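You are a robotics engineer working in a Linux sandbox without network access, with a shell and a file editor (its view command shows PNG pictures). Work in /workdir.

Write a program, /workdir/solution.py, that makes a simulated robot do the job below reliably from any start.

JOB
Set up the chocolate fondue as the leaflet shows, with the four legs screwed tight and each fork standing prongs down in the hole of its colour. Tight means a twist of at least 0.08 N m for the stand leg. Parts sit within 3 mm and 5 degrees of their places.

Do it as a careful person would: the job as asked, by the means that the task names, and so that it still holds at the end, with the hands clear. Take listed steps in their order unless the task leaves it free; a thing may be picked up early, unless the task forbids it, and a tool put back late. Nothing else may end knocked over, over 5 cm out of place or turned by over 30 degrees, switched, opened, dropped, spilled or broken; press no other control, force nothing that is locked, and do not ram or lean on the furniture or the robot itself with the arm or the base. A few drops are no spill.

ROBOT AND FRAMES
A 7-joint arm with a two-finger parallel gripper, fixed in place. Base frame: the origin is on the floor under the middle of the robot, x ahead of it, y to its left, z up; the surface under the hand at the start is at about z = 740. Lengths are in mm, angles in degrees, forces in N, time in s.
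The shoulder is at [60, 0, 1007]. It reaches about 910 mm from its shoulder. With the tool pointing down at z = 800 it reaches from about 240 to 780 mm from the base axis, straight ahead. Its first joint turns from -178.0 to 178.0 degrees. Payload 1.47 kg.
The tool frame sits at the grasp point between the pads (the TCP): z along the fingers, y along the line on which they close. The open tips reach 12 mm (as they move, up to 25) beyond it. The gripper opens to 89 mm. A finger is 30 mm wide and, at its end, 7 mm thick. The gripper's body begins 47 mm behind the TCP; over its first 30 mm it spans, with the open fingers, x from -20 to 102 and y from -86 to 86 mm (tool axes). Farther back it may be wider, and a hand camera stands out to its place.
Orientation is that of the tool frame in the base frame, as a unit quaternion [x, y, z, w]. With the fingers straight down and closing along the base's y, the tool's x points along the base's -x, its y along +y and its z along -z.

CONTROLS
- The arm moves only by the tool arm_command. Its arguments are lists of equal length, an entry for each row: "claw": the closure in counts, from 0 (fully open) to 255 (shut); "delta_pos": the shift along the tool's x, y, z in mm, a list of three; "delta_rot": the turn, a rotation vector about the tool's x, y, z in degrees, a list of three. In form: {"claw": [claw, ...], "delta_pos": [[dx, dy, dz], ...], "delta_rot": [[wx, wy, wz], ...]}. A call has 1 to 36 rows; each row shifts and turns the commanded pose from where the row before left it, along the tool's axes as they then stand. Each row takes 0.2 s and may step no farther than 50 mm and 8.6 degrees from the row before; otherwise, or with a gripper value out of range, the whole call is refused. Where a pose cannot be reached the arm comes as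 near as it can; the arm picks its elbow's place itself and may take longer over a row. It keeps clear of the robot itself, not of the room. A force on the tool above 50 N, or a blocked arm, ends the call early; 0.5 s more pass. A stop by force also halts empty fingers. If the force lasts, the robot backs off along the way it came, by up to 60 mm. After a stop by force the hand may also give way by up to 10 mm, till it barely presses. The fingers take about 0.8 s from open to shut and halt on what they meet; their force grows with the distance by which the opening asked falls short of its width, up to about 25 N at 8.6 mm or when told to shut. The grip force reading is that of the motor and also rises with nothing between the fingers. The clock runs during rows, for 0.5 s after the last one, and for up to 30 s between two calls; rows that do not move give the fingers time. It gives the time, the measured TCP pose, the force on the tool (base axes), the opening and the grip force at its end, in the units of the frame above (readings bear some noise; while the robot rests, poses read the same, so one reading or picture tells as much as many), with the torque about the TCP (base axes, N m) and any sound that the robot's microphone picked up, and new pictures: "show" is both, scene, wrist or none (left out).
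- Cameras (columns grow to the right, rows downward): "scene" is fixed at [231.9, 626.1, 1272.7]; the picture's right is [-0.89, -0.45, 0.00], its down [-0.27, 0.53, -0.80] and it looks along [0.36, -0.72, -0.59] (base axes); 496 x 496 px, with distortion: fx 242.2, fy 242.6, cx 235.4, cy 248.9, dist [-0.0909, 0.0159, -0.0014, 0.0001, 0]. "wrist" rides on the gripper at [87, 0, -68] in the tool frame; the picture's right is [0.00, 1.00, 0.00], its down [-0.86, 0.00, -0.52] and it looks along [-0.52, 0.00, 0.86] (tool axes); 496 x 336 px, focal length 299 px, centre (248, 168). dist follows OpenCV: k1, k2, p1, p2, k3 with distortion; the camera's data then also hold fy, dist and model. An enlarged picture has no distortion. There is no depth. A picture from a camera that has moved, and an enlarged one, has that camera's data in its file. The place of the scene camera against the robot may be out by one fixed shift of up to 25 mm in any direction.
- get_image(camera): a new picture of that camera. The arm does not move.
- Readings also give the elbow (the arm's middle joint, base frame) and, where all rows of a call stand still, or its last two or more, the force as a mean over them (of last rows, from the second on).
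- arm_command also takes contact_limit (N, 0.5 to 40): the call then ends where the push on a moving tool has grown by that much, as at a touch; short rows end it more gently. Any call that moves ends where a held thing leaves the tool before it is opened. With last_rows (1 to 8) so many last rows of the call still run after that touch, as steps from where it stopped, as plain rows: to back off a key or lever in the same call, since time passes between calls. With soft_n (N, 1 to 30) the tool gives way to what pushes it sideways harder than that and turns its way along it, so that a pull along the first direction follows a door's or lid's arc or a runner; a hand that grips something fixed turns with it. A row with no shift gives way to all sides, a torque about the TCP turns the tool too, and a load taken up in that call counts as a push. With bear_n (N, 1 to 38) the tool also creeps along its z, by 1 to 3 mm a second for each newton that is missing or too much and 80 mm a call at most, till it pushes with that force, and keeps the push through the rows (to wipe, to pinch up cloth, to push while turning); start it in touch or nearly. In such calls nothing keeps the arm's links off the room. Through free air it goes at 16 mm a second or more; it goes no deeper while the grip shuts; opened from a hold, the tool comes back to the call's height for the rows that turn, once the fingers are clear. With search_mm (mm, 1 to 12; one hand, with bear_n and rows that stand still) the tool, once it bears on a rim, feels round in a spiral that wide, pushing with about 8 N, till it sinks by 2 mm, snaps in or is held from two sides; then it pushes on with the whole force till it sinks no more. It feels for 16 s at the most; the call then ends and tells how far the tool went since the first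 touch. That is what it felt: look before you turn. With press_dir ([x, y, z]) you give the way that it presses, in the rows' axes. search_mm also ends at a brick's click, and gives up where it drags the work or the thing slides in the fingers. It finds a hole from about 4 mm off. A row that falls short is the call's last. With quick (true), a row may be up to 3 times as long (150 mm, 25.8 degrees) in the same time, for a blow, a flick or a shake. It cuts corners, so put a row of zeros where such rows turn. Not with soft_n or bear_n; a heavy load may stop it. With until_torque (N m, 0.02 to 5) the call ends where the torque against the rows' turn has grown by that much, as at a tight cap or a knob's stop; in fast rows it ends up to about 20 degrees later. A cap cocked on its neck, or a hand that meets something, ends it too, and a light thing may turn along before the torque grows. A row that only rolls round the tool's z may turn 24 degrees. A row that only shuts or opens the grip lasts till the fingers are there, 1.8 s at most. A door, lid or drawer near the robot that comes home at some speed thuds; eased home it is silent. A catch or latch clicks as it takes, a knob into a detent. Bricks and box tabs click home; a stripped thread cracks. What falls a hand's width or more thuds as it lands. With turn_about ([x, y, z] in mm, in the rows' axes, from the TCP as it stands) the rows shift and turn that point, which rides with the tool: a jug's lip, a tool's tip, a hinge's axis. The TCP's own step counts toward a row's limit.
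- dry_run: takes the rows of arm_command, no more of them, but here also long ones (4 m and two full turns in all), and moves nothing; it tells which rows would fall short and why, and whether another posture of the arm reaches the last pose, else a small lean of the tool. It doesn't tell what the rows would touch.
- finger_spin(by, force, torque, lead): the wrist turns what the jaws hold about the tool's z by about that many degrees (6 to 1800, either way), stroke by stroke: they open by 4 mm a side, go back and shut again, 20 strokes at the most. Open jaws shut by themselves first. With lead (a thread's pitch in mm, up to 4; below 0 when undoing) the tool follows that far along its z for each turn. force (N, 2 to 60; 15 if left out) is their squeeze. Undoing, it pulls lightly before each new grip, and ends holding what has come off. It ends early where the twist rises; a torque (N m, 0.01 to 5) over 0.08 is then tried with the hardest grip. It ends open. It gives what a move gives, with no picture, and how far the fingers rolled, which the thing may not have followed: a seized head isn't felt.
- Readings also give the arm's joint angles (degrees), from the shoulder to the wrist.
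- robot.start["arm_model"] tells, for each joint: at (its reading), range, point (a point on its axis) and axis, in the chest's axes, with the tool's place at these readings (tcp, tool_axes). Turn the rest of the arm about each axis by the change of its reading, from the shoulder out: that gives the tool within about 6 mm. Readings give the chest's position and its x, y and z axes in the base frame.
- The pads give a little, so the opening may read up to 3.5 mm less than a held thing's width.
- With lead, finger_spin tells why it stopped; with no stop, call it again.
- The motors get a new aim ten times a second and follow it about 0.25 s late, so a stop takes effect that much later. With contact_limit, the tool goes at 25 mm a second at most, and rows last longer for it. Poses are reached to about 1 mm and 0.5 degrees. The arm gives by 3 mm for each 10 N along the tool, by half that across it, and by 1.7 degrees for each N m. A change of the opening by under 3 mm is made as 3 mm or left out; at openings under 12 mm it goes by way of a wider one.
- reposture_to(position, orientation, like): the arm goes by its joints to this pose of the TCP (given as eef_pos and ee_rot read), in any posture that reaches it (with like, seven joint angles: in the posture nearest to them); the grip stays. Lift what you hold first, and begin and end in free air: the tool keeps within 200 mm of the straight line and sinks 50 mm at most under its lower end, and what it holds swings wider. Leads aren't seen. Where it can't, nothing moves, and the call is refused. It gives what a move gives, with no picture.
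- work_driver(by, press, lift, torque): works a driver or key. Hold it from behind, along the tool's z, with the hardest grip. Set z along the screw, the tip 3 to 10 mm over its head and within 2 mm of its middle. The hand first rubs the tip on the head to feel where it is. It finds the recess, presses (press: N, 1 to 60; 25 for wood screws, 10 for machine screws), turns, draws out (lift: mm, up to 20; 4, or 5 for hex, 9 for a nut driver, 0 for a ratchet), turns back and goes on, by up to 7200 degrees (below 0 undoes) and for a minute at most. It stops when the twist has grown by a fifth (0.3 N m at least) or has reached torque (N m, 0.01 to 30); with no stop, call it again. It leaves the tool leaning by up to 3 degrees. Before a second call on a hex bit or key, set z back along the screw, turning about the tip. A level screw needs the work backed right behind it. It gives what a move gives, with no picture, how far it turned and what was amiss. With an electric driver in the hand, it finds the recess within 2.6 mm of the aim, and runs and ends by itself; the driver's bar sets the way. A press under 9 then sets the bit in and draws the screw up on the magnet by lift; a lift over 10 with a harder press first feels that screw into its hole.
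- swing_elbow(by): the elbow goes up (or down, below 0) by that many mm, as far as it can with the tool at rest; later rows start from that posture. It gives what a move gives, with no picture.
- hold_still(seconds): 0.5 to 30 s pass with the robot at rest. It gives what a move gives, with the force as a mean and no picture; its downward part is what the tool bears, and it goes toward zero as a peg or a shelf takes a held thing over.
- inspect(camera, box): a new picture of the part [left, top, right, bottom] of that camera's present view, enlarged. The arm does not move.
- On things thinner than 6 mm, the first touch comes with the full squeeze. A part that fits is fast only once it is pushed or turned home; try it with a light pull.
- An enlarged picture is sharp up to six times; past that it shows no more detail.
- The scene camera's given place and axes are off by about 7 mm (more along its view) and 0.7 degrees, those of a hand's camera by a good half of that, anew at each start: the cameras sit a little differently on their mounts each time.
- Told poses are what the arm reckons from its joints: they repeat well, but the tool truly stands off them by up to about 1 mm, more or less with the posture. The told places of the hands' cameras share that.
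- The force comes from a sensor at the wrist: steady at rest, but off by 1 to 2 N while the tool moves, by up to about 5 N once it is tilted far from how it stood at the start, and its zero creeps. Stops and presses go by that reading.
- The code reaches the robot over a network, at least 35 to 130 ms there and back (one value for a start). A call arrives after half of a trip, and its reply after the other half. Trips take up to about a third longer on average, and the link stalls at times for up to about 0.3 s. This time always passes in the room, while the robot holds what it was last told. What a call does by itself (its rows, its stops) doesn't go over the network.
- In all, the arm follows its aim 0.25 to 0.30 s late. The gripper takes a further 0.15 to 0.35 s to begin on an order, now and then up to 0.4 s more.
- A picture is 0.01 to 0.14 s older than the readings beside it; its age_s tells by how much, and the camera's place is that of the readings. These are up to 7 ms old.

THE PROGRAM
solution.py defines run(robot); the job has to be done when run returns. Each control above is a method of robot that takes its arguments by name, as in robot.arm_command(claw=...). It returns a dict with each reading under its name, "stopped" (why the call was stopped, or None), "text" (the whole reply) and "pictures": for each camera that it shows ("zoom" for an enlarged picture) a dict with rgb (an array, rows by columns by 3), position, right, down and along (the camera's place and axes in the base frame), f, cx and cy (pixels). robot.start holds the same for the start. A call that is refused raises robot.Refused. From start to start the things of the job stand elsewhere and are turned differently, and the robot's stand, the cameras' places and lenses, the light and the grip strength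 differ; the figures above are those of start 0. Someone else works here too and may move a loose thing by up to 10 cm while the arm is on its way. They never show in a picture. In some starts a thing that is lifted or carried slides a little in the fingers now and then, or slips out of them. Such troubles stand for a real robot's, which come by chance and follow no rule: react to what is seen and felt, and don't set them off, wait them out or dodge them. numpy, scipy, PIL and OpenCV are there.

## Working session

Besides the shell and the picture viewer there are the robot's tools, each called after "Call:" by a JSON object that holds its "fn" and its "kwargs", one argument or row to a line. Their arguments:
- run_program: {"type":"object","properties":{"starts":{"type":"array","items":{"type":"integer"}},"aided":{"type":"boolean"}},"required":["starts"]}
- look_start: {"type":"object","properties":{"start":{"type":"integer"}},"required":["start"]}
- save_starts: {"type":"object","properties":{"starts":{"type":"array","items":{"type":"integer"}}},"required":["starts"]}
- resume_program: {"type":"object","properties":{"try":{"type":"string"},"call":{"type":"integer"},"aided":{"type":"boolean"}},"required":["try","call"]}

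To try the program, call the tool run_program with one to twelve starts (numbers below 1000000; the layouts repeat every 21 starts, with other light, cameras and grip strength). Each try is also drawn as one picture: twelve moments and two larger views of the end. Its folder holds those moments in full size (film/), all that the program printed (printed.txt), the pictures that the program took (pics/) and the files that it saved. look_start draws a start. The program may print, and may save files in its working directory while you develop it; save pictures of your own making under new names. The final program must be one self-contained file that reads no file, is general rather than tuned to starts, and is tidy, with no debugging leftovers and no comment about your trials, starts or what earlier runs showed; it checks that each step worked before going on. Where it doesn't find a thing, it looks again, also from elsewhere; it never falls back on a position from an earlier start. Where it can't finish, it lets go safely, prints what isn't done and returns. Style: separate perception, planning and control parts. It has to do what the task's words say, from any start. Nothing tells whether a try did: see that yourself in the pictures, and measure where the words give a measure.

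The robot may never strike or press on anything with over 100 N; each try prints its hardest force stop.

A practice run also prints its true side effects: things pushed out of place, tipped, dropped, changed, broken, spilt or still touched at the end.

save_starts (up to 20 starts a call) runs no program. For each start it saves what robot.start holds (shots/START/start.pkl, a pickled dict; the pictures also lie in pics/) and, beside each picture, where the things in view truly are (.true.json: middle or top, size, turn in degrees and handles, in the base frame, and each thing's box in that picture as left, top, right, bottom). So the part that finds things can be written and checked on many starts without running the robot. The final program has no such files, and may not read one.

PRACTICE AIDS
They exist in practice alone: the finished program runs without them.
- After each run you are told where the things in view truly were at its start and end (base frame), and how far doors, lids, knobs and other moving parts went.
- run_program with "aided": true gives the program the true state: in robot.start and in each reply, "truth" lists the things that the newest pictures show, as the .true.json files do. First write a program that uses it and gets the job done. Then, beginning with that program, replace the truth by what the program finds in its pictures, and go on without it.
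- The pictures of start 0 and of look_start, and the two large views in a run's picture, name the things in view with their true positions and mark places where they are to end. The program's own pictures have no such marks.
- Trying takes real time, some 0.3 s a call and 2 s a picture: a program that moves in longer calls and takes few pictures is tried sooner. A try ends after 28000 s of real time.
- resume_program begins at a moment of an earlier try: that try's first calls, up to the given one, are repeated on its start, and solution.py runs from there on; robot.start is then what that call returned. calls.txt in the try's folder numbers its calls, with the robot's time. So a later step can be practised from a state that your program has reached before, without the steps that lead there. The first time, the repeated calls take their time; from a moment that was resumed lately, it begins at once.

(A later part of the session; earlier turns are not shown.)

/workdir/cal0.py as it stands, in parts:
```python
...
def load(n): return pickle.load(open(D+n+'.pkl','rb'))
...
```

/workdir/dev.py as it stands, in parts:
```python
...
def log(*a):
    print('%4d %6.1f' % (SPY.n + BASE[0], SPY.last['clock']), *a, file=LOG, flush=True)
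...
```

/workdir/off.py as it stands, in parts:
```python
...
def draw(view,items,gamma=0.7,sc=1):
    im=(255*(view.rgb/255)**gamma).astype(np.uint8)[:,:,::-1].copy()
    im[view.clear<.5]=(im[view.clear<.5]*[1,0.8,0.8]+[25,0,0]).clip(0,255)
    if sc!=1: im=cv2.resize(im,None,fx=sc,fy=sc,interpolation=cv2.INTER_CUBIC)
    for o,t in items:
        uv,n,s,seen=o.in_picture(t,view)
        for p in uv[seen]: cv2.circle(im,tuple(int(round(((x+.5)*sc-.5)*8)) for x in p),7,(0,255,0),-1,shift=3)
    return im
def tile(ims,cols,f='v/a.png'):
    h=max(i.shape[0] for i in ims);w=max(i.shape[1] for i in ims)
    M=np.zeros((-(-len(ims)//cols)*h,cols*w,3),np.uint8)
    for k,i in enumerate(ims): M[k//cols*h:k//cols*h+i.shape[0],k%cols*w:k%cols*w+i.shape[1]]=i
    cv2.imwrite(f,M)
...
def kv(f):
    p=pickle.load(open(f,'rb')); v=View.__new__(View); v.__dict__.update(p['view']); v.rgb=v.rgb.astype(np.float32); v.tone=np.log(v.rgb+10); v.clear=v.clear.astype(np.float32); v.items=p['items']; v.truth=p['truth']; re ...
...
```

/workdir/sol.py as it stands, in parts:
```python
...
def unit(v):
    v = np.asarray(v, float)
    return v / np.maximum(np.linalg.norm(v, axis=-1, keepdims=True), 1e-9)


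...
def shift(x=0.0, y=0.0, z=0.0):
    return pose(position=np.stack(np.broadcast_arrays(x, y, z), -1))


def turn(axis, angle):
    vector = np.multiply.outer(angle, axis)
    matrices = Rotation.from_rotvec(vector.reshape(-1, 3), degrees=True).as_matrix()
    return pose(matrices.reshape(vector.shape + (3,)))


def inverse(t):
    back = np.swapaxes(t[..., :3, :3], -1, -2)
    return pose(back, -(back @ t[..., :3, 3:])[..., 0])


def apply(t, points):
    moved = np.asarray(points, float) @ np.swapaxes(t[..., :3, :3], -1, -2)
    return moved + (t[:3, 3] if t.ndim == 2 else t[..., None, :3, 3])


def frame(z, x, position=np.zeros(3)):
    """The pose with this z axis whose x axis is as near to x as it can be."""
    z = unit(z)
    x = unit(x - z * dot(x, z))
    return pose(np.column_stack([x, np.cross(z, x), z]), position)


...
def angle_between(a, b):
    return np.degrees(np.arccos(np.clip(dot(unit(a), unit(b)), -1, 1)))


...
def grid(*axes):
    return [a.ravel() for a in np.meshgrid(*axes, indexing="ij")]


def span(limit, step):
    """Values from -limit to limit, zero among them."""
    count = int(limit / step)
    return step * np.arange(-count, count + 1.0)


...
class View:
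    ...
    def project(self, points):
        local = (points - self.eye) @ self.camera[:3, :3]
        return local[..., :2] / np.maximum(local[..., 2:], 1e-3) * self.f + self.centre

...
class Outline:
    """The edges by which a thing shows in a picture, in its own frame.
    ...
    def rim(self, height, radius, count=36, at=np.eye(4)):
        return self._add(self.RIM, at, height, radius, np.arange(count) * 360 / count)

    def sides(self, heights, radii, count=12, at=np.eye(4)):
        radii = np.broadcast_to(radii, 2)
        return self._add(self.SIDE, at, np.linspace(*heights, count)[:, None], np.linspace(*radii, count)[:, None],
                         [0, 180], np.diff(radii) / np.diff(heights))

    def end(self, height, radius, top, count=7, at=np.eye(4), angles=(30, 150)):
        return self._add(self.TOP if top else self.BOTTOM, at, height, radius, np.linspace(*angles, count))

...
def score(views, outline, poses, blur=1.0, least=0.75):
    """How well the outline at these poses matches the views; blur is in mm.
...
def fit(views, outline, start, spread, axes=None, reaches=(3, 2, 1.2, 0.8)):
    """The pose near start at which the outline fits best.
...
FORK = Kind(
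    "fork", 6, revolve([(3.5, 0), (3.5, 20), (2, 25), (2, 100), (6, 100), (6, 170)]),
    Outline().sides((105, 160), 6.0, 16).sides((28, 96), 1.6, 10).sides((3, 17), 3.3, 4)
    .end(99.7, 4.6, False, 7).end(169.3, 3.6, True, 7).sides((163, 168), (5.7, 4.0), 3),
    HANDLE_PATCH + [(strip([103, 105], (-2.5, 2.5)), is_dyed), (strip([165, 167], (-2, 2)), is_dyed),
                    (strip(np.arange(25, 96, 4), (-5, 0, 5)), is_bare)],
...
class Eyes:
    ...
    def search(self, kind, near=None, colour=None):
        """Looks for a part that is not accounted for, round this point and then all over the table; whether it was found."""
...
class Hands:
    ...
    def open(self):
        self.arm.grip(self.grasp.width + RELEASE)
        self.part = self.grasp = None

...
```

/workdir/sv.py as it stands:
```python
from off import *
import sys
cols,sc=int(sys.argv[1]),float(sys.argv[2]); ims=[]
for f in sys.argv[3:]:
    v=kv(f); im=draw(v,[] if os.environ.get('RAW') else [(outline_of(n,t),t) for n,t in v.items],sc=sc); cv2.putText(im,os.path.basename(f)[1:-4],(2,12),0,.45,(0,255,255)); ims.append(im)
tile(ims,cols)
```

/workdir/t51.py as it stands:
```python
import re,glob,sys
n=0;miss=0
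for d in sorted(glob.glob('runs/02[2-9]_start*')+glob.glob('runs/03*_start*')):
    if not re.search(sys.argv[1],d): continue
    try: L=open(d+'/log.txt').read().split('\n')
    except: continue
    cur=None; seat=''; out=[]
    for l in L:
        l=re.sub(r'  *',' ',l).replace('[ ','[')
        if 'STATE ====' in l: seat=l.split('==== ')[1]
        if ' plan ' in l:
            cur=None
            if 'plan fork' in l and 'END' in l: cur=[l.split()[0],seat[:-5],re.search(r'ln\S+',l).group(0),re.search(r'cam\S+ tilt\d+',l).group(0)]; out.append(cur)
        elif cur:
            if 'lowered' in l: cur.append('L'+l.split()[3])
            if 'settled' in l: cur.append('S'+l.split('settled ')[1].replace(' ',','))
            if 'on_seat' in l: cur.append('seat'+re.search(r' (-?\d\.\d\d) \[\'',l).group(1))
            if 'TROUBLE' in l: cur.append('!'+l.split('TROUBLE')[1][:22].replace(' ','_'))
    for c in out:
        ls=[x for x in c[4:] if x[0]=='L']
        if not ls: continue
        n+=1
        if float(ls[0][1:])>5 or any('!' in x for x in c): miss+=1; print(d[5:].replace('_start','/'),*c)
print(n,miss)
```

```bash
cd /workdir && sed -i "s/and 'END' in l:/and 'END' in l and 'NONE' not in l:/" t51.py && python3 t51.py '02[45]_start1?..$' | cut -c1-200
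```

```text
024/142 1019 outer right ln12 cam+1 tilt78 L-6.3 seat0.02 !_the_fork_is_not_where
024/145 179 inner left ln12 cam+1 tilt78 L59.4 S[-0.6,0.6,-59.4] seat0.59
024/145 382 inner right ln24 cam+1 tilt65 L63.4 S[-0.4,0.7,-2.1] L3.8 seat0.70
024/145 593 middle right ln12 cam+1 tilt78 L-9.9 L-9.5 L-8.8 !_the_middle_right_fork L-6.7
024/145 674 middle right ln24 cam+1 tilt65 L66.6 S[0.6,1.,-2.2] L3.5 seat0.71
024/148 199 inner left ln6 cam-1 tilt84 L-8.3 L-8.1 L-9.5 !_the_inner_left_fork_d L5.2
024/148 283 inner left ln36 cam+1 tilt54 L1.4 seat0.20 !_the_fork_is_not_where
024/148 407 inner left ln0 cam+1 tilt90 L61.1 S[1.8,-0.7,-60.,] seat0.67
024/148 1106 middle right ln12 cam+1 tilt78 L59.3 S[-0.7,1.5,-60.1] seat0.67
024/151 629 middle right ln24 cam+1 tilt66 L64.0 S[-1.,0.2,-2.5] L63.2 S[-0.9,-0.2,-2.4] L60.6 S[-1.5,0.4,-2.5] !_the_middle_right_fork L-2.0
024/151 712 middle right ln24 cam+1 tilt66 L67.9 S[-1.,0.2,-3.,] L63.5 S[-1.2,-0.1,-2.8] L59.3 S[-1.1,1.1,-2.7] !_the_middle_right_fork L-2.6
024/151 792 middle right ln24 cam+1 tilt66 L64.3 S[-1.1,-0.5,-2.5] L64.0 S[-1.2,-0.2,-3.,] L62.0 S[-0.6,1.,-2.6] !_the_middle_right_fork L-0.8
024/151 862 middle right ln24 cam+1 tilt66 L64.1 S[0.6,-1.,-2.8] L61.1 S[1.,-0.6,-2.6] L61.9 S[-1.1,0.,-2.8] !_the_middle_right_fork L-0.6
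024/151 943 middle right ln24 cam+1 tilt66 L63.1 S[-1.5,-1.,-2.1] L59.5 S[0.7,0.7,-2.6] L58.1 S[0.,-1.1,-2.2] !_the_middle_right_fork L-1.8
024/151 1023 middle right ln24 cam+1 tilt66 L63.5 S[-0.5,-0.2,-2.2] L63.5 S[0.1,-0.1,-2.4] L59.4 S[-0.6,-1.,-1.8] !_the_middle_right_fork L-0.8
024/151 1101 middle right ln24 cam+1 tilt66 L63.2 S[-1.,-0.2,-2.6] L58.7 S[0.7,-0.6,-2.2] L60.7 S[-1.7,-1.8,-2.7] !_the_middle_right_fork L-3.4
025/123 1172 middle left ln-12 cam+1 tilt102 L58.8 S[-0.3,-2.,-1.9] L56.7 S[5.,4.5,-80.5] L55.0 S[7.1,6.9,-75.9] !_the_middle_left_fork_ L-0.7
025/123 1263 middle left ln6 cam-1 tilt83 L61.0 S[-0.6,0.4,-1.,] L1.8 seat0.20 !_the_fork_is_not_where
025/124 1003 outer right ln-12 cam+1 tilt102 L59.4 S[0.3,-1.3,-59.4] seat0.53
025/152 1049 outer right ln-12 cam+1 tilt101 L58.6 S[-0.7,-1.2,-1.7] L58.8 S[2.1,-1.9,-1.9] L-9.2 !_the_outer_right_fork_ L6.4
025/152 1126 outer right ln12 cam-1 tilt78 L58.9 S[-0.6,0.5,-1.6] L1.8 seat0.59
025/153 1024 middle right ln0 cam+1 tilt90 L57.6 S[-0.6,0.3,-1.,] L58.0 S[2.4,-1.2,-3.3] L57.1 S[-3.5,-2.6,-62.6] seat0.18 !_the_fork_is_not_where
025/153 1317 middle left ln-6 cam+1 tilt96 L57.8 S[-0.4,1.,-57.9] seat0.61
52 23
```

```bash
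cd /workdir && cat > t52.py <<'E'
from off import *
import re,sys
np.set_printoptions(precision=1,suppress=True)
rows=[]
for d in sorted(glob.glob('runs/0[23]*_start*')):
    if not re.search(sys.argv[1],d): continue
    try: L=open(d+'/log.txt').read().split('\n')
    except: continue
    on=False
    for i,l in enumerate(L):
        if ' plan ' in l: on='plan fork' in l and 'END' in l and 'NONE' not in l; P=l; first=True
        if 'TROUBLE' in l: on=False
        if on and 'in_hand' in l and first:
            first=False
            v=kv(glob.glob(d+'/'+re.search(r'v\d+',l).group(0)+'_*')[0]); at=v.items[1][1]; mid=apply(at,FORK.middle)
            T=[t for t in v.truth if 'fork' in t['name'] and np.linalg.norm(t['centre']-mid)<20]
            low=next((m for m in L[i:i+4] if 'lowered' in m),None)
            if not T or not low: continue
            y=v.tool[:3,1]; a=unit(np.cross(y,Z)); a*=np.sign(a@v.tool[:3,2]); e=T[0]['centre']-mid
            print(d[5:].replace('_start','/'),l.split()[0],re.search(r'cam\S+ tilt\d+',P).group(0),'fwd %.1f side %.1f up %.1f'%(e@a,e@y,e[2]),'t',T[0]['tilt'],'est %.1f'%angle_between(at[:3,2],Z),'L',low.split()[3])
E
python3 t52.py '025_start1..$'; python3 - <<'E'
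import pickle,glob
print([t for t in pickle.load(open(glob.glob('/workdir/runs/025_start123/v209_*')[0],'rb'))['truth'] if 'fork' in t['name']][:2])
E
```

```text
025/123 1033 cam+1 tilt102 fwd -1.0 side -1.0 up -0.5 t 0 est 0.3 L -0.1
025/123 1073 cam+1 tilt102 fwd -1.3 side 0.3 up 0.8 t 1 est 0.3 L -1.1
025/123 1115 cam+1 tilt96 fwd -1.9 side 0.7 up 0.9 t 0 est 0.1 L -1.6
025/123 1153 cam+1 tilt102 fwd -1.8 side -0.1 up -0.2 t 1 est 0.4 L -0.5
025/123 1193 cam+1 tilt102 fwd 5.6 side -1.3 up 0.1 t 5 est 0.4 L 58.8
025/123 1279 cam-1 tilt83 fwd -2.4 side 0.4 up -2.3 t 2 est 0.2 L 61.0
025/123 1461 cam+1 tilt96 fwd -0.8 side -0.7 up 0.3 t 1 est 0.6 L -0.3
025/124 900 cam+1 tilt96 fwd 0.1 side 1.0 up 0.0 t 0 est 0.5 L -0.2
025/124 940 cam+1 tilt102 fwd 0.4 side 0.1 up 2.0 t 0 est 0.6 L -1.9
025/124 978 cam+1 tilt84 fwd -0.1 side -0.6 up -0.1 t 1 est 0.3 L -0.3
025/124 1022 cam+1 tilt102 fwd 1.8 side 0.2 up -0.3 t 2 est 0.4 L 59.4
025/124 1063 cam+1 tilt96 fwd -0.1 side 0.1 up 0.6 t 1 est 0.5 L -0.4
025/124 1102 cam+1 tilt96 fwd 0.9 side -0.0 up -0.1 t 0 est 0.2 L -0.1
025/152 895 cam+1 tilt96 fwd 0.5 side 0.5 up -0.5 t 0 est 0.1 L 1.1
025/152 928 cam+1 tilt102 fwd 0.1 side 0.3 up 1.3 t 0 est 0.4 L -1.1
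025/152 966 cam+1 tilt84 fwd 0.1 side 0.6 up -0.3 t 0 est 0.6 L 0.5
025/152 1066 cam+1 tilt101 fwd -2.5 side 0.2 up 1.8 t 2 est 0.2 L 58.6
025/152 1144 cam-1 tilt78 fwd -2.3 side -1.4 up 1.3 t 2 est 0.3 L 58.9
025/152 1196 cam+1 tilt101 fwd 0.7 side -0.5 up -0.2 t 0 est 0.2 L 0.8
025/152 1240 cam+1 tilt84 fwd 0.8 side 1.3 up -1.1 t 0 est 0.3 L 1.2
025/153 965 cam+1 tilt96 fwd 0.8 side 0.8 up 0.1 t 0 est 0.5 L 0.5
025/153 1002 cam+1 tilt96 fwd 0.3 side -0.4 up -1.3 t 0 est 0.1 L 1.3
025/153 1038 cam+1 tilt90 fwd -2.9 side 0.0 up 2.8 t 0 est 3.5 L 57.6
025/153 1247 cam+1 tilt84 fwd -0.4 side -0.1 up -1.2 t 2 est 2.5 L 1.3
025/153 1292 cam+1 tilt96 fwd -0.3 side 0.2 up -1.5 t 1 est 1.2 L 1.4
025/153 1336 cam+1 tilt96 fwd 1.0 side 0.4 up 0.4 t 0 est 0.3 L 57.8
025/153 1379 cam+1 tilt90 fwd 0.6 side 0.9 up -0.0 t 0 est 0.4 L 0.6
025/154 998 cam+1 tilt90 fwd -0.1 side -1.2 up 0.6 t 1 est 0.3 L 1.0
025/154 1040 cam+1 tilt96 fwd -0.3 side 0.2 up -0.7 t 0 est 0.5 L 1.5
025/154 1079 cam+1 tilt96 fwd -0.0 side 0.8 up -0.2 t 1 est 0.2 L 1.6
025/154 1118 cam+1 tilt102 fwd -0.4 side 0.6 up -0.0 t 0 est 0.1 L 1.0
025/154 1162 cam+1 tilt102 fwd 0.1 side -1.0 up -0.6 t 0 est 0.1 L 1.3
025/154 1205 cam+1 tilt96 fwd 0.5 side -1.9 up 0.3 t 0 est 0.3 L 1.0
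[{'name': 'fondue fork', 'centre': [643.0, 368.0, 764.0], 'size': [12.0, 12.0, 170.0], 'yaw': -97.0, 'tilt': 90, 'foot_top_z': [757.0, 771.0]}, {'name': 'fondue fork', 'centre': [711.0, 194.0, 922.0], 'size': [12.0, 12.0, 170.0], 'yaw': -157.0, 'tilt': 5, 'foot_top_z': [837.0, 1008.0]}]
```

```bash
cd /workdir && python3 sv.py 3 1 runs/025_start123/v{208,209,210,218,219,220}_*.pkl; python3 - <<'E'
import pickle,glob
for r,n in (('025_start123',218),('025_start123',216),('025_start123',217),('025_start152',None)):
  for f in sorted(glob.glob('/workdir/runs/%s/v%s_*'%(r,n or '*'))):
    if n or 'grip' in f:
      T=[(t['centre'],t['tilt'],t['foot_top_z']) for t in pickle.load(open(f,'rb'))['truth'] if 'fork' in t['name'] and t['centre'][2]<755]
      if T: print(f[-14:],T)
E
```

```text
/v218_grip.pkl [([390.0, 351.0, 746.0], 90, [739.0, 753.0])]
v216_above.pkl [([389.0, 351.0, 746.0], 90, [739.0, 753.0])]
3/v217_loc.pkl [([389.0, 351.0, 746.0], 90, [739.0, 753.0])]
/v207_grip.pkl [([497.0, 201.0, 746.0], 90, [739.0, 753.0])]
```

View /workdir/v/a.png

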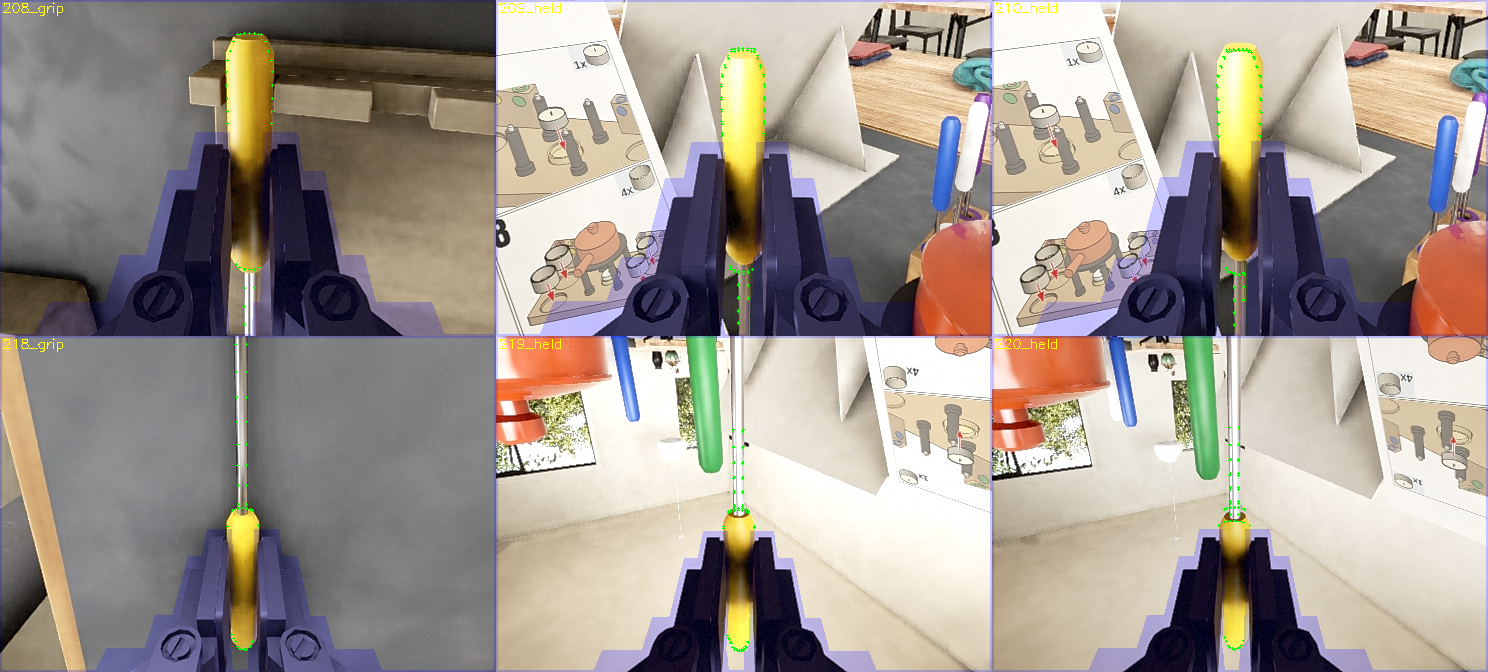

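```bash
cd /workdir && python3 t52.py '02[1-4]_start' > o1.txt; wc -l o1.txt; awk '$12>=2 || $14>=1.5 || $16>5' o1.txt | head -70; python3 - <<'E'
import pickle,glob,collections
C=collections.Counter()
for f in sorted(glob.glob('/workdir/runs/02[2-5]*/v*_grip.pkl')):
      for t in pickle.load(open(f,'rb'))['truth']:
        if 'fork' in t['name'] and t['centre'][2]<752: C[(t['centre'][2],t['tilt'])]+=1
print(C)
E
```

```text
83 o1.txt
021/108 1096 cam+1 tilt96 fwd 6.2 side 1.1 up -0.4 t 4 est 0.5 L 60.8
021/108 1285 cam+1 tilt96 fwd 0.6 side -0.1 up -0.5 t 1 est 3.1 L 1.2
021/109 1102 cam+1 tilt96 fwd -1.5 side -0.6 up 1.6 t 12 est 11.5 L -1.5
021/112 786 cam+1 tilt96 fwd -0.5 side 0.6 up -2.0 t 0 est 0.5 L 59.4
021/112 830 cam+1 tilt96 fwd 1.0 side -0.8 up -2.3 t 0 est 0.2 L 59.5
021/112 873 cam+1 tilt90 fwd 1.0 side -1.1 up -0.4 t 1 est 0.2 L 60.4
021/112 932 cam+1 tilt96 fwd -2.6 side -0.7 up 3.2 t 0 est 2.1 L 56.0
021/112 1014 cam+1 tilt78 fwd -1.1 side -1.1 up -2.3 t 2 est 0.2 L 2.0
021/112 1046 cam+1 tilt102 fwd 1.4 side 1.2 up -2.9 t 1 est 0.5 L 62.5
021/112 1091 cam+1 tilt102 fwd 0.3 side -0.7 up -1.5 t 0 est 0.5 L 61.1
021/113 1084 cam+1 tilt102 fwd -2.4 side 1.4 up 3.1 t 0 est 1.2 L 55.5
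021/113 1239 cam+1 tilt96 fwd 2.3 side -0.8 up 2.2 t 1 est 0.1 L 55.0
021/114 803 cam+1 tilt96 fwd 2.2 side -0.2 up 0.4 t 2 est 0.3 L 58.1
021/114 959 cam+1 tilt96 fwd 5.2 side -0.7 up 0.1 t 3 est 0.2 L 59.9
021/115 946 cam+1 tilt96 fwd 1.0 side 0.7 up 0.4 t 0 est 0.4 L 57.9
021/115 992 cam+1 tilt102 fwd 1.1 side 0.5 up -0.3 t 0 est 0.2 L 58.0
021/115 1033 cam+1 tilt101 fwd 1.9 side 0.5 up -1.4 t 1 est 0.4 L 59.6
021/116 878 cam+1 tilt90 fwd 0.1 side 0.4 up -0.6 t 0 est 0.1 L 58.4
021/120 921 cam+1 tilt102 fwd -0.6 side -0.1 up -0.1 t 0 est 0.2 L 31.0
021/120 1012 cam+1 tilt96 fwd 3.0 side 0.6 up -1.0 t 1 est 0.2 L 60.6
022/130 186 cam+1 tilt83 fwd -0.4 side -0.7 up -1.1 t 8 est 0.3 L 60.7
022/133 865 cam+1 tilt96 fwd -2.9 side 0.1 up -1.9 t 9 est 0.3 L 61.3
022/133 944 cam+1 tilt90 fwd -3.3 side -1.1 up -1.8 t 9 est 0.3 L 60.4
024/145 194 cam+1 tilt78 fwd 0.5 side 0.3 up -1.0 t 0 est 0.4 L 59.4
024/145 403 cam+1 tilt65 fwd -1.4 side 0.3 up -3.6 t 2 est 0.4 L 63.4
024/145 689 cam+1 tilt65 fwd -1.8 side 0.9 up -6.4 t 2 est 0.1 L 66.6
024/148 301 cam+1 tilt54 fwd -13.5 side -0.7 up -4.3 t 11 est 0.4 L 1.4
024/148 428 cam+1 tilt90 fwd -1.4 side -0.3 up -1.4 t 2 est 0.2 L 61.1
024/148 1127 cam+1 tilt78 fwd 1.3 side 0.3 up -0.3 t 1 est 0.2 L 59.3
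024/151 647 cam+1 tilt66 fwd -1.1 side 0.5 up -3.9 t 2 est 0.2 L 64.0
024/151 732 cam+1 tilt66 fwd 0.1 side 0.8 up -6.8 t 1 est 0.5 L 67.9
024/151 811 cam+1 tilt66 fwd -0.5 side 0.3 up -3.3 t 2 est 0.1 L 64.3
024/151 880 cam+1 tilt66 fwd -0.5 side 0.3 up -3.2 t 2 est 0.6 L 64.1
024/151 959 cam+1 tilt66 fwd -2.0 side 0.8 up -2.5 t 3 est 0.2 L 63.1
024/151 1042 cam+1 tilt66 fwd -2.1 side 0.3 up -2.6 t 2 est 0.5 L 63.5
024/151 1120 cam+1 tilt66 fwd -2.4 side 0.7 up -2.8 t 2 est 0.3 L 63.2
Counter({(746.0, 90): 51, (745.0, 88): 1})
```

```bash
cd /workdir && cat > t53.py <<'E'
# dataset of held forks near the hole: (view file, grip file, prior pose, truth)
from off import *
import re,sys
D=[]
for d in sorted(glob.glob('runs/02[1-5]_start*')):
    try: L=open(d+'/log.txt').read().split('\n')
    except: continue
    on=False
    F=lambda l:glob.glob(d+'/'+re.search(r'v\d+',l).group(0)+'_*')[0]
    for i,l in enumerate(L):
        if ' plan ' in l: on='plan fork' in l and 'END' in l and 'NONE' not in l; g=None
        if 'TROUBLE' in l: on=False
        if on and 'gripped' in l: g=F(l)
        if on and g and 'in_hand' in l:
            v=kv(F(l)); gv=kv(g); at=v.tool@inverse(gv.tool)@gv.items[0][1]; mid=apply(at,FORK.middle)
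            T=[t for t in v.truth if 'fork' in t['name'] and np.linalg.norm(t['centre']-mid)<20]
            if T: D.append(dict(f=F(l),g=g,at=at,T=T[0],table=gv.items[0][1][2,3]<750))
pickle.dump(D,open('heldforks.pkl','wb')); print(len(D),np.bincount([d['T']['tilt'] for d in D]))
E
python3 t53.py; cat > t54.py <<'E'
from off import *
D=pickle.load(open('heldforks.pkl','rb'))
S=[d for d in D if d['T']['tilt']>=3 and not d['table']]
ims=[]
for d in S[:24]:
    v=kv(d['f']); im=draw(v,[(FORK.on_end,d['at'])])[:,188:308].copy(); cv2.putText(im,'t%d'%d['T']['tilt'],(2,12),0,.45,(0,0,255)); ims.append(im)
tile(ims,12); print(len(S),[round(kv(d['f']).f) for d in S])
E
python3 t54.py
```

```text
148 [70 24 21 10  5  3  2  2  2  3  0  1  1  0  1  1  0  0  1  0  0  0  0  1]
19 [425, 434, 433, 416, 434, 432, 413, 409, 395, 421, 421, 399, 403, 406, 406, 395, 386, 434, 425]
```

View /workdir/v/a.png

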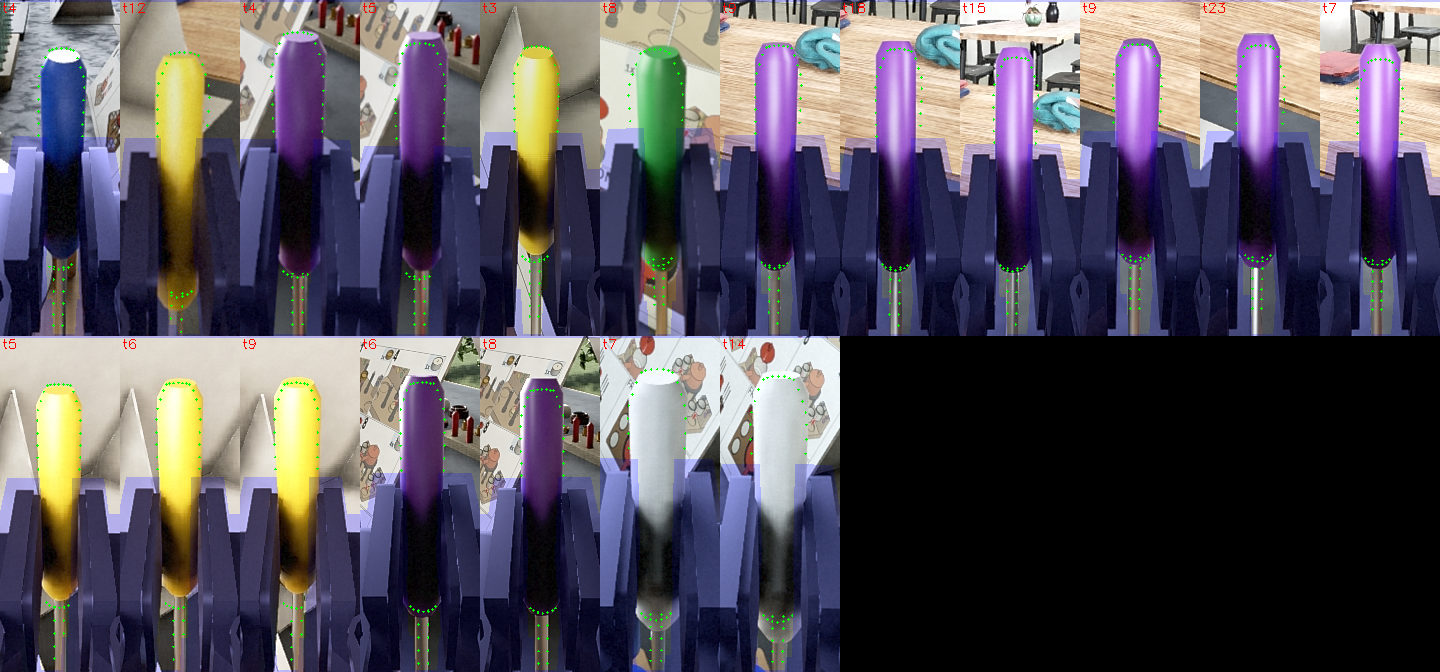

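```bash
cd /workdir && cat > t55.py <<'E'
from off import *
D=pickle.load(open('heldforks.pkl','rb'))
S=[d for d in D if d['T']['tilt']==0 and not d['table']]
O=Outline().sides((106,163),6.0,24).sides((165.3,169.3),(5.75,4.35),4).rim(170,4.1,20).sides((100.5,104),(4.6,5.8),3).end(100,4.3,False,9).sides((68,96),1.6,6)
ims=[];low=[]
for d in S[::9][:7]:
    v=kv(d['f']); at=d['at']; at=fit([v],O,at,[.5,.5,1,.2,.2,0],reaches=(1.5,1,.7)); im=draw(v,[(O,at)],sc=3)
    for z,L in ((160,ims),(103,low)):
        u,w=(v.project(apply(at,z*Z))*3).astype(int); w=max(w,150); L.append(im[w-150:w+130,u-105:u+105].copy())
tile(ims+low,7)
E
python3 t55.py
```

```text
(no output)
```

View /workdir/v/a.png

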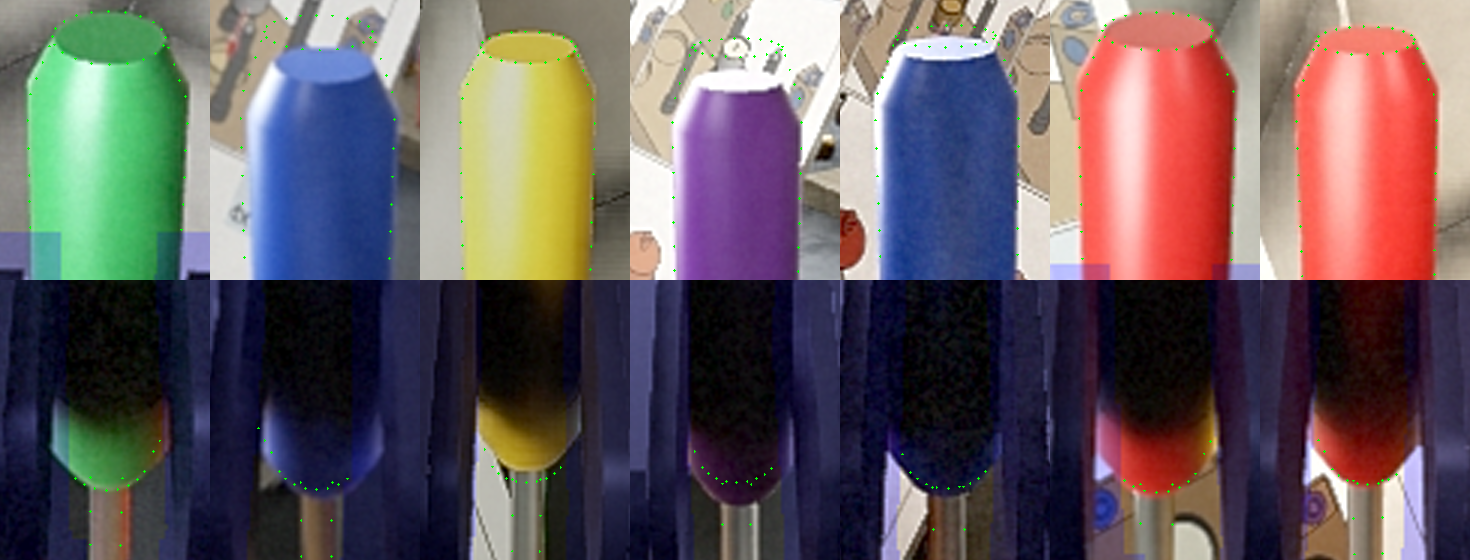

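```bash
cd /workdir && cat > t56.py <<'E'
from off import *
import sys
D=pickle.load(open('heldforks.pkl','rb'))
O=Outline().sides((142,164),6.0,10).sides((104.5,109),6.0,2).sides((166.2,169.3),(5.7,4.45),3).rim(170,4.2,20).sides((101,103.5),(4.3,5.6),2).end(100,3.8,False,11).sides((75,96),1.6,2)
def est(v,at,w=(.004,.008,.004)):
    pads=frame(v.tool[:3,1],-Z,apply(v.tool,15*Z)); rest=inverse(pads)@at
    def make(p): return pads@shift(p[0],p[1],p[3])@turn(Z,p[2])@turn(Y,p[4])@rest
    def val(p,blur): return score([v],O,make(p),blur,least=.3)-w[0]*np.abs(p[0])-w[1]*np.abs(p[1])-w[2]*np.abs(p[2])
    P=np.array(grid(np.arange(-6,14,1.),span(9,1.5),span(16,2),[0],[0])); s=val(P,.6); P=P[:,np.argsort(-s)[:40]]
    for k,blur in ((1,.45),(.5,.3),(.3,.3)):
        d=np.array(grid(*[span(1,1)]*4,[0]))*np.array([[.5],[.8],[1],[.35],[0]])*k
        for _ in range(2):
            Q=(P[:,:,None]+d[:,None]); s=val(Q.reshape(5,-1),blur).reshape(Q.shape[1:]); P=Q[:,np.arange(len(s)),s.argmax(1)]; s=s.max(1)
        P=P[:,np.argsort(-s)[:len(s)//2]]
    return make(P[:,:1])[0],P[:,0],s.max()
E=[]
for d in D[int(sys.argv[1])::2]:
    v=kv(d['f']); at,p,s=est(v,d['at']); T=d['T']; y=v.tool[:3,1]; a=unit(np.cross(y,Z)); a*=np.sign(a@v.tool[:3,2])
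    def err(at):
        e=(T['centre']-apply(at,FORK.middle))@a; sw=np.degrees(-at[:3,2]@a)
        t=min((T['tilt'],-T['tilt']),key=lambda t:abs(t-sw)+abs(e-np.radians(t-sw)*40)); return e+np.radians(t-sw)*85,sw
    E.append((err(at)[0],err(v.items[1][1])[0]))
    if abs(E[-1][0])>3.5 or abs(E[-1][1])>5: print(d['f'][5:-9],'t',T['tilt'],'new %.1f sw %.1f  old %.1f'%(*err(at),E[-1][1]),p[:4],'%.2f'%s,'table'*int(d['table']),flush=True)
E=np.abs(E); print(len(E),np.median(E,0),(E>3.5).sum(0),(E>6).sum(0),(E>11).sum(0))
E
(python3 t56.py 0 > o1.txt & python3 t56.py 1 > o2.txt; wait); cat o1.txt o2.txt
```

```text
021_start109/v190 t 0 new 3.9 sw -0.0  old 2.1 [ 0.95 -1.34 -0.2  -0.7 ] 0.47 
021_start112/v173 t 4 new 2.7 sw -4.8  old -5.7 [ 1.45  1.72 -2.2   0.35] 0.51 
021_start112/v195 t 0 new 11.4 sw -6.6  old 0.6 [ 2.6   3.16 -6.4  -0.8 ] 0.46 
021_start113/v226 t 1 new 4.1 sw -1.1  old 3.7 [ 1.25 -0.8  -1.2   0.63] 0.58 
021_start114/v163 t 2 new 4.3 sw 0.3  old 4.8 [ 1.5   0.5   0.   -0.28] 0.54 
021_start114/v195 t 2 new 2.0 sw 1.2  old 8.5 [ 1.1   3.16  1.5  -0.17] 0.58 
021_start115/v165 t 0 new 4.7 sw -2.1  old 0.8 [ 3.15  1.14 -2.3   0.  ] 0.45 
021_start115/v193 t 0 new 6.4 sw -3.7  old -0.5 [ 1.5   0.94 -3.6   0.35] 0.57 
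021_start116/v190 t 0 new 4.3 sw -2.2  old 0.5 [ 2.35  0.32 -1.9  -0.35] 0.61 
022_start133/v206 t 18 new 1.4 sw -18.6  old -16.1 [ -0.5    4.34 -18.6   -0.17] 0.58 
022_start133/v215 t 9 new 2.2 sw -10.3  old -16.6 [  2.15   3.54 -10.3    0.45] 0.47 
022_start133/v217 t 7 new 3.3 sw -8.1  old -12.2 [ -2.5    2.6  -19.3    0.17] 0.42 
024_start145/v072 t 3 new 0.5 sw -3.3  old -6.8 [ 1.35  0.06 -3.5   0.63] 0.54 table
024_start145/v125 t 3 new -1.6 sw -2.7  old -8.0 [ 3.3  -0.56 -2.8  -0.7 ] 0.49 table
024_start148/v050 t 11 new 0.2 sw -11.0  old -29.6 [  3.75  -6.7  -11.    -0.42] 0.40 table
024_start151/v149 t 2 new -3.9 sw -0.3  old -3.9 [ 1.85  0.4  -0.2  -0.59] 0.51 table
024_start151/v193 t 3 new -0.3 sw -4.2  old -6.4 [ 7.25  2.44 -4.2  -0.95] 0.43 table
024_start151/v195 t 5 new -3.9 sw -5.6  old -10.1 [ 4.2   4.8  -5.4  -0.35] 0.38 table
024_start151/v205 t 3 new -9.5 sw 1.1  old -6.6 [-0.15  0.86  1.   -0.8 ] 0.35 table
024_start151/v215 t 2 new 0.2 sw -3.5  old -5.4 [ 5.7   1.56 -3.5  -0.7 ] 0.34 table
024_start151/v217 t 4 new 1.2 sw -5.8  old 10.7 [ 0.8   1.1  -5.8  -1.05] 0.45 table
025_start123/v188 t 1 new 16.2 sw -10.9  old -2.4 [  2.9    4.74 -10.7   -0.17] 0.53 
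025_start123/v202 t 1 new 17.9 sw -12.0  old -2.7 [  1.     4.8  -11.7   -0.42] 0.52 
025_start123/v210 t 6 new 2.9 sw 4.5  old 14.1 [0.   1.82 4.4  0.42] 0.57 
025_start123/v219 t 2 new -40.7 sw 19.1  old -5.6 [ -1.85  -0.06 -19.3   -0.24] 0.34 table
025_start124/v163 t 0 new 13.7 sw -8.1  old 1.1 [ 4.9   4.04 -7.6  -0.17] 0.51 
025_start124/v177 t 2 new 3.7 sw 0.7  old 4.5 [ 3.5  -0.24  0.5  -0.24] 0.52 
025_start152/v171 t 0 new 15.4 sw -9.4  old -0.2 [ 3.   5.3 -9.6  0. ] 0.53 
025_start152/v198 t 2 new 2.5 sw -3.0  old -5.2 [-0.75 -1.5  -2.8  -0.17] 0.42 
025_start152/v200 t 8 new -0.1 sw -8.4  old -19.7 [-3.4  -0.84 -8.6  -0.17] 0.55 
025_start152/v209 t 3 new -15.9 sw 8.7  old 2.4 [-0.4   0.96 -8.9   0.52] 0.42 table
025_start153/v179 t 7 new -4.6 sw -5.6  old -15.9 [ 1.65  0.24 -2.    0.17] 0.46 
025_start153/v237 t 0 new 6.6 sw -3.3  old 1.3 [ 3.3   1.48 -3.1  -0.42] 0.56 
025_start154/v206 t 0 new 4.8 sw -2.1  old 0.3 [ 1.    0.   -2.    0.52] 0.50 
74 [2.51 2.18] [20 26] [10 14] [7 7]
021_start108/v204 t 4 new 1.0 sw 3.3  old 12.1 [2.4  4.14 3.2  0.7 ] 0.55 
021_start109/v197 t 0 new 4.7 sw -1.1  old 1.7 [ 4.   -0.16 -1.3  -0.17] 0.53 
021_start109/v218 t 0 new 5.7 sw -4.3  old -0.7 [ 2.75  3.16 -4.4  -0.45] 0.57 
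021_start112/v172 t 0 new 3.2 sw -1.3  old -5.7 [ 3.75  1.26 -1.    0.59] 0.48 
021_start112/v174 t 5 new 1.3 sw -5.3  old -9.5 [-0.75  3.4  -4.2   0.52] 0.46 
021_start112/v188 t 1 new 6.0 sw -2.7  old 3.5 [ 1.5  -0.36 -2.3  -0.7 ] 0.48 
021_start113/v191 t 0 new 24.9 sw -11.3  old 2.9 [  0.6    3.16 -11.5    0.35] 0.50 
021_start113/v219 t 0 new 18.4 sw -8.3  old 1.7 [ 0.75  2.06 -8.7   1.05] 0.54 
021_start114/v194 t 3 new 3.2 sw 2.0  old 9.6 [1.5  2.1  2.   0.17] 0.56 
021_start118/v179 t 0 new 3.9 sw -1.1  old 0.7 [ 1.   -0.64 -1.2  -0.28] 0.61 
021_start120/v191 t 0 new 4.7 sw -1.7  old 0.0 [ 1.35 -1.44 -1.5   0.17] 0.49 
022_start130/v034 t 8 new -3.8 sw -3.9  old -12.4 [ 1.5  0.  -4.   0.8] 0.48 
022_start133/v205 t 9 new 3.8 sw -10.7  old -16.6 [  1.25   3.4  -11.    -0.07] 0.59 
022_start133/v207 t 15 new -11.7 sw -5.6  old -28.3 [ -6.    -3.4  -14.5   -0.24] 0.40 
022_start133/v216 t 23 new 2.3 sw -23.6  old -12.0 [  0.65   4.04 -19.6    0.  ] 0.47 
024_start151/v160 t 1 new -3.6 sw -0.6  old 1.0 [11.25  3.7  -1.   -0.42] 0.44 table
024_start151/v162 t 2 new -4.2 sw 0.3  old -4.2 [-0.2  -0.62  0.3  -0.7 ] 0.47 table
024_start151/v184 t 3 new 0.9 sw -4.9  old -5.3 [ 3.    3.4  -4.7  -0.49] 0.40 table
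024_start151/v194 t 3 new 3.0 sw 1.1  old -6.2 [-4.6  -3.14  1.4  -0.88] 0.29 table
024_start151/v206 t 4 new -16.5 sw 4.9  old -8.4 [ 0.8   9.88  5.   -0.7 ] 0.36 table
024_start151/v216 t 3 new 0.3 sw -4.3  old -7.0 [ 3.7   1.8  -4.4  -0.77] 0.45 table
025_start123/v181 t 0 new 5.0 sw -2.7  old -0.5 [ 0.85 -0.34 -2.4   0.45] 0.58 
025_start123/v209 t 5 new 0.9 sw 4.5  old 13.2 [1.5 2.2 4.7 0. ] 0.59 
025_start123/v211 t 9 new 4.0 sw 7.2  old 19.8 [-0.5   1.5   6.7   0.35] 0.54 
025_start123/v220 t 4 new -1.5 sw -3.6  old -31.6 [-0.25  0.    3.5   0.35] 0.34 table
025_start152/v199 t 6 new 2.3 sw -8.3  old -16.2 [-1.85 -0.56 -8.2  -0.17] 0.49 
025_start152/v208 t 2 new 5.7 sw -5.4  old -5.0 [-0.1  -0.34  5.2   0.35] 0.35 table
025_start153/v178 t 0 new -1.6 sw 0.4  old -8.0 [2.05 0.14 0.4  0.52] 0.46 
025_start153/v180 t 14 new -2.6 sw -13.6  old -33.5 [  1.    -0.9  -10.5    0.35] 0.39 
025_start154/v213 t 0 new 3.9 sw -1.9  old 0.3 [ 1.5   0.8  -2.    0.45] 0.57 
74 [2.39 1.88] [17 28] [ 5 16] [ 4 10]
```

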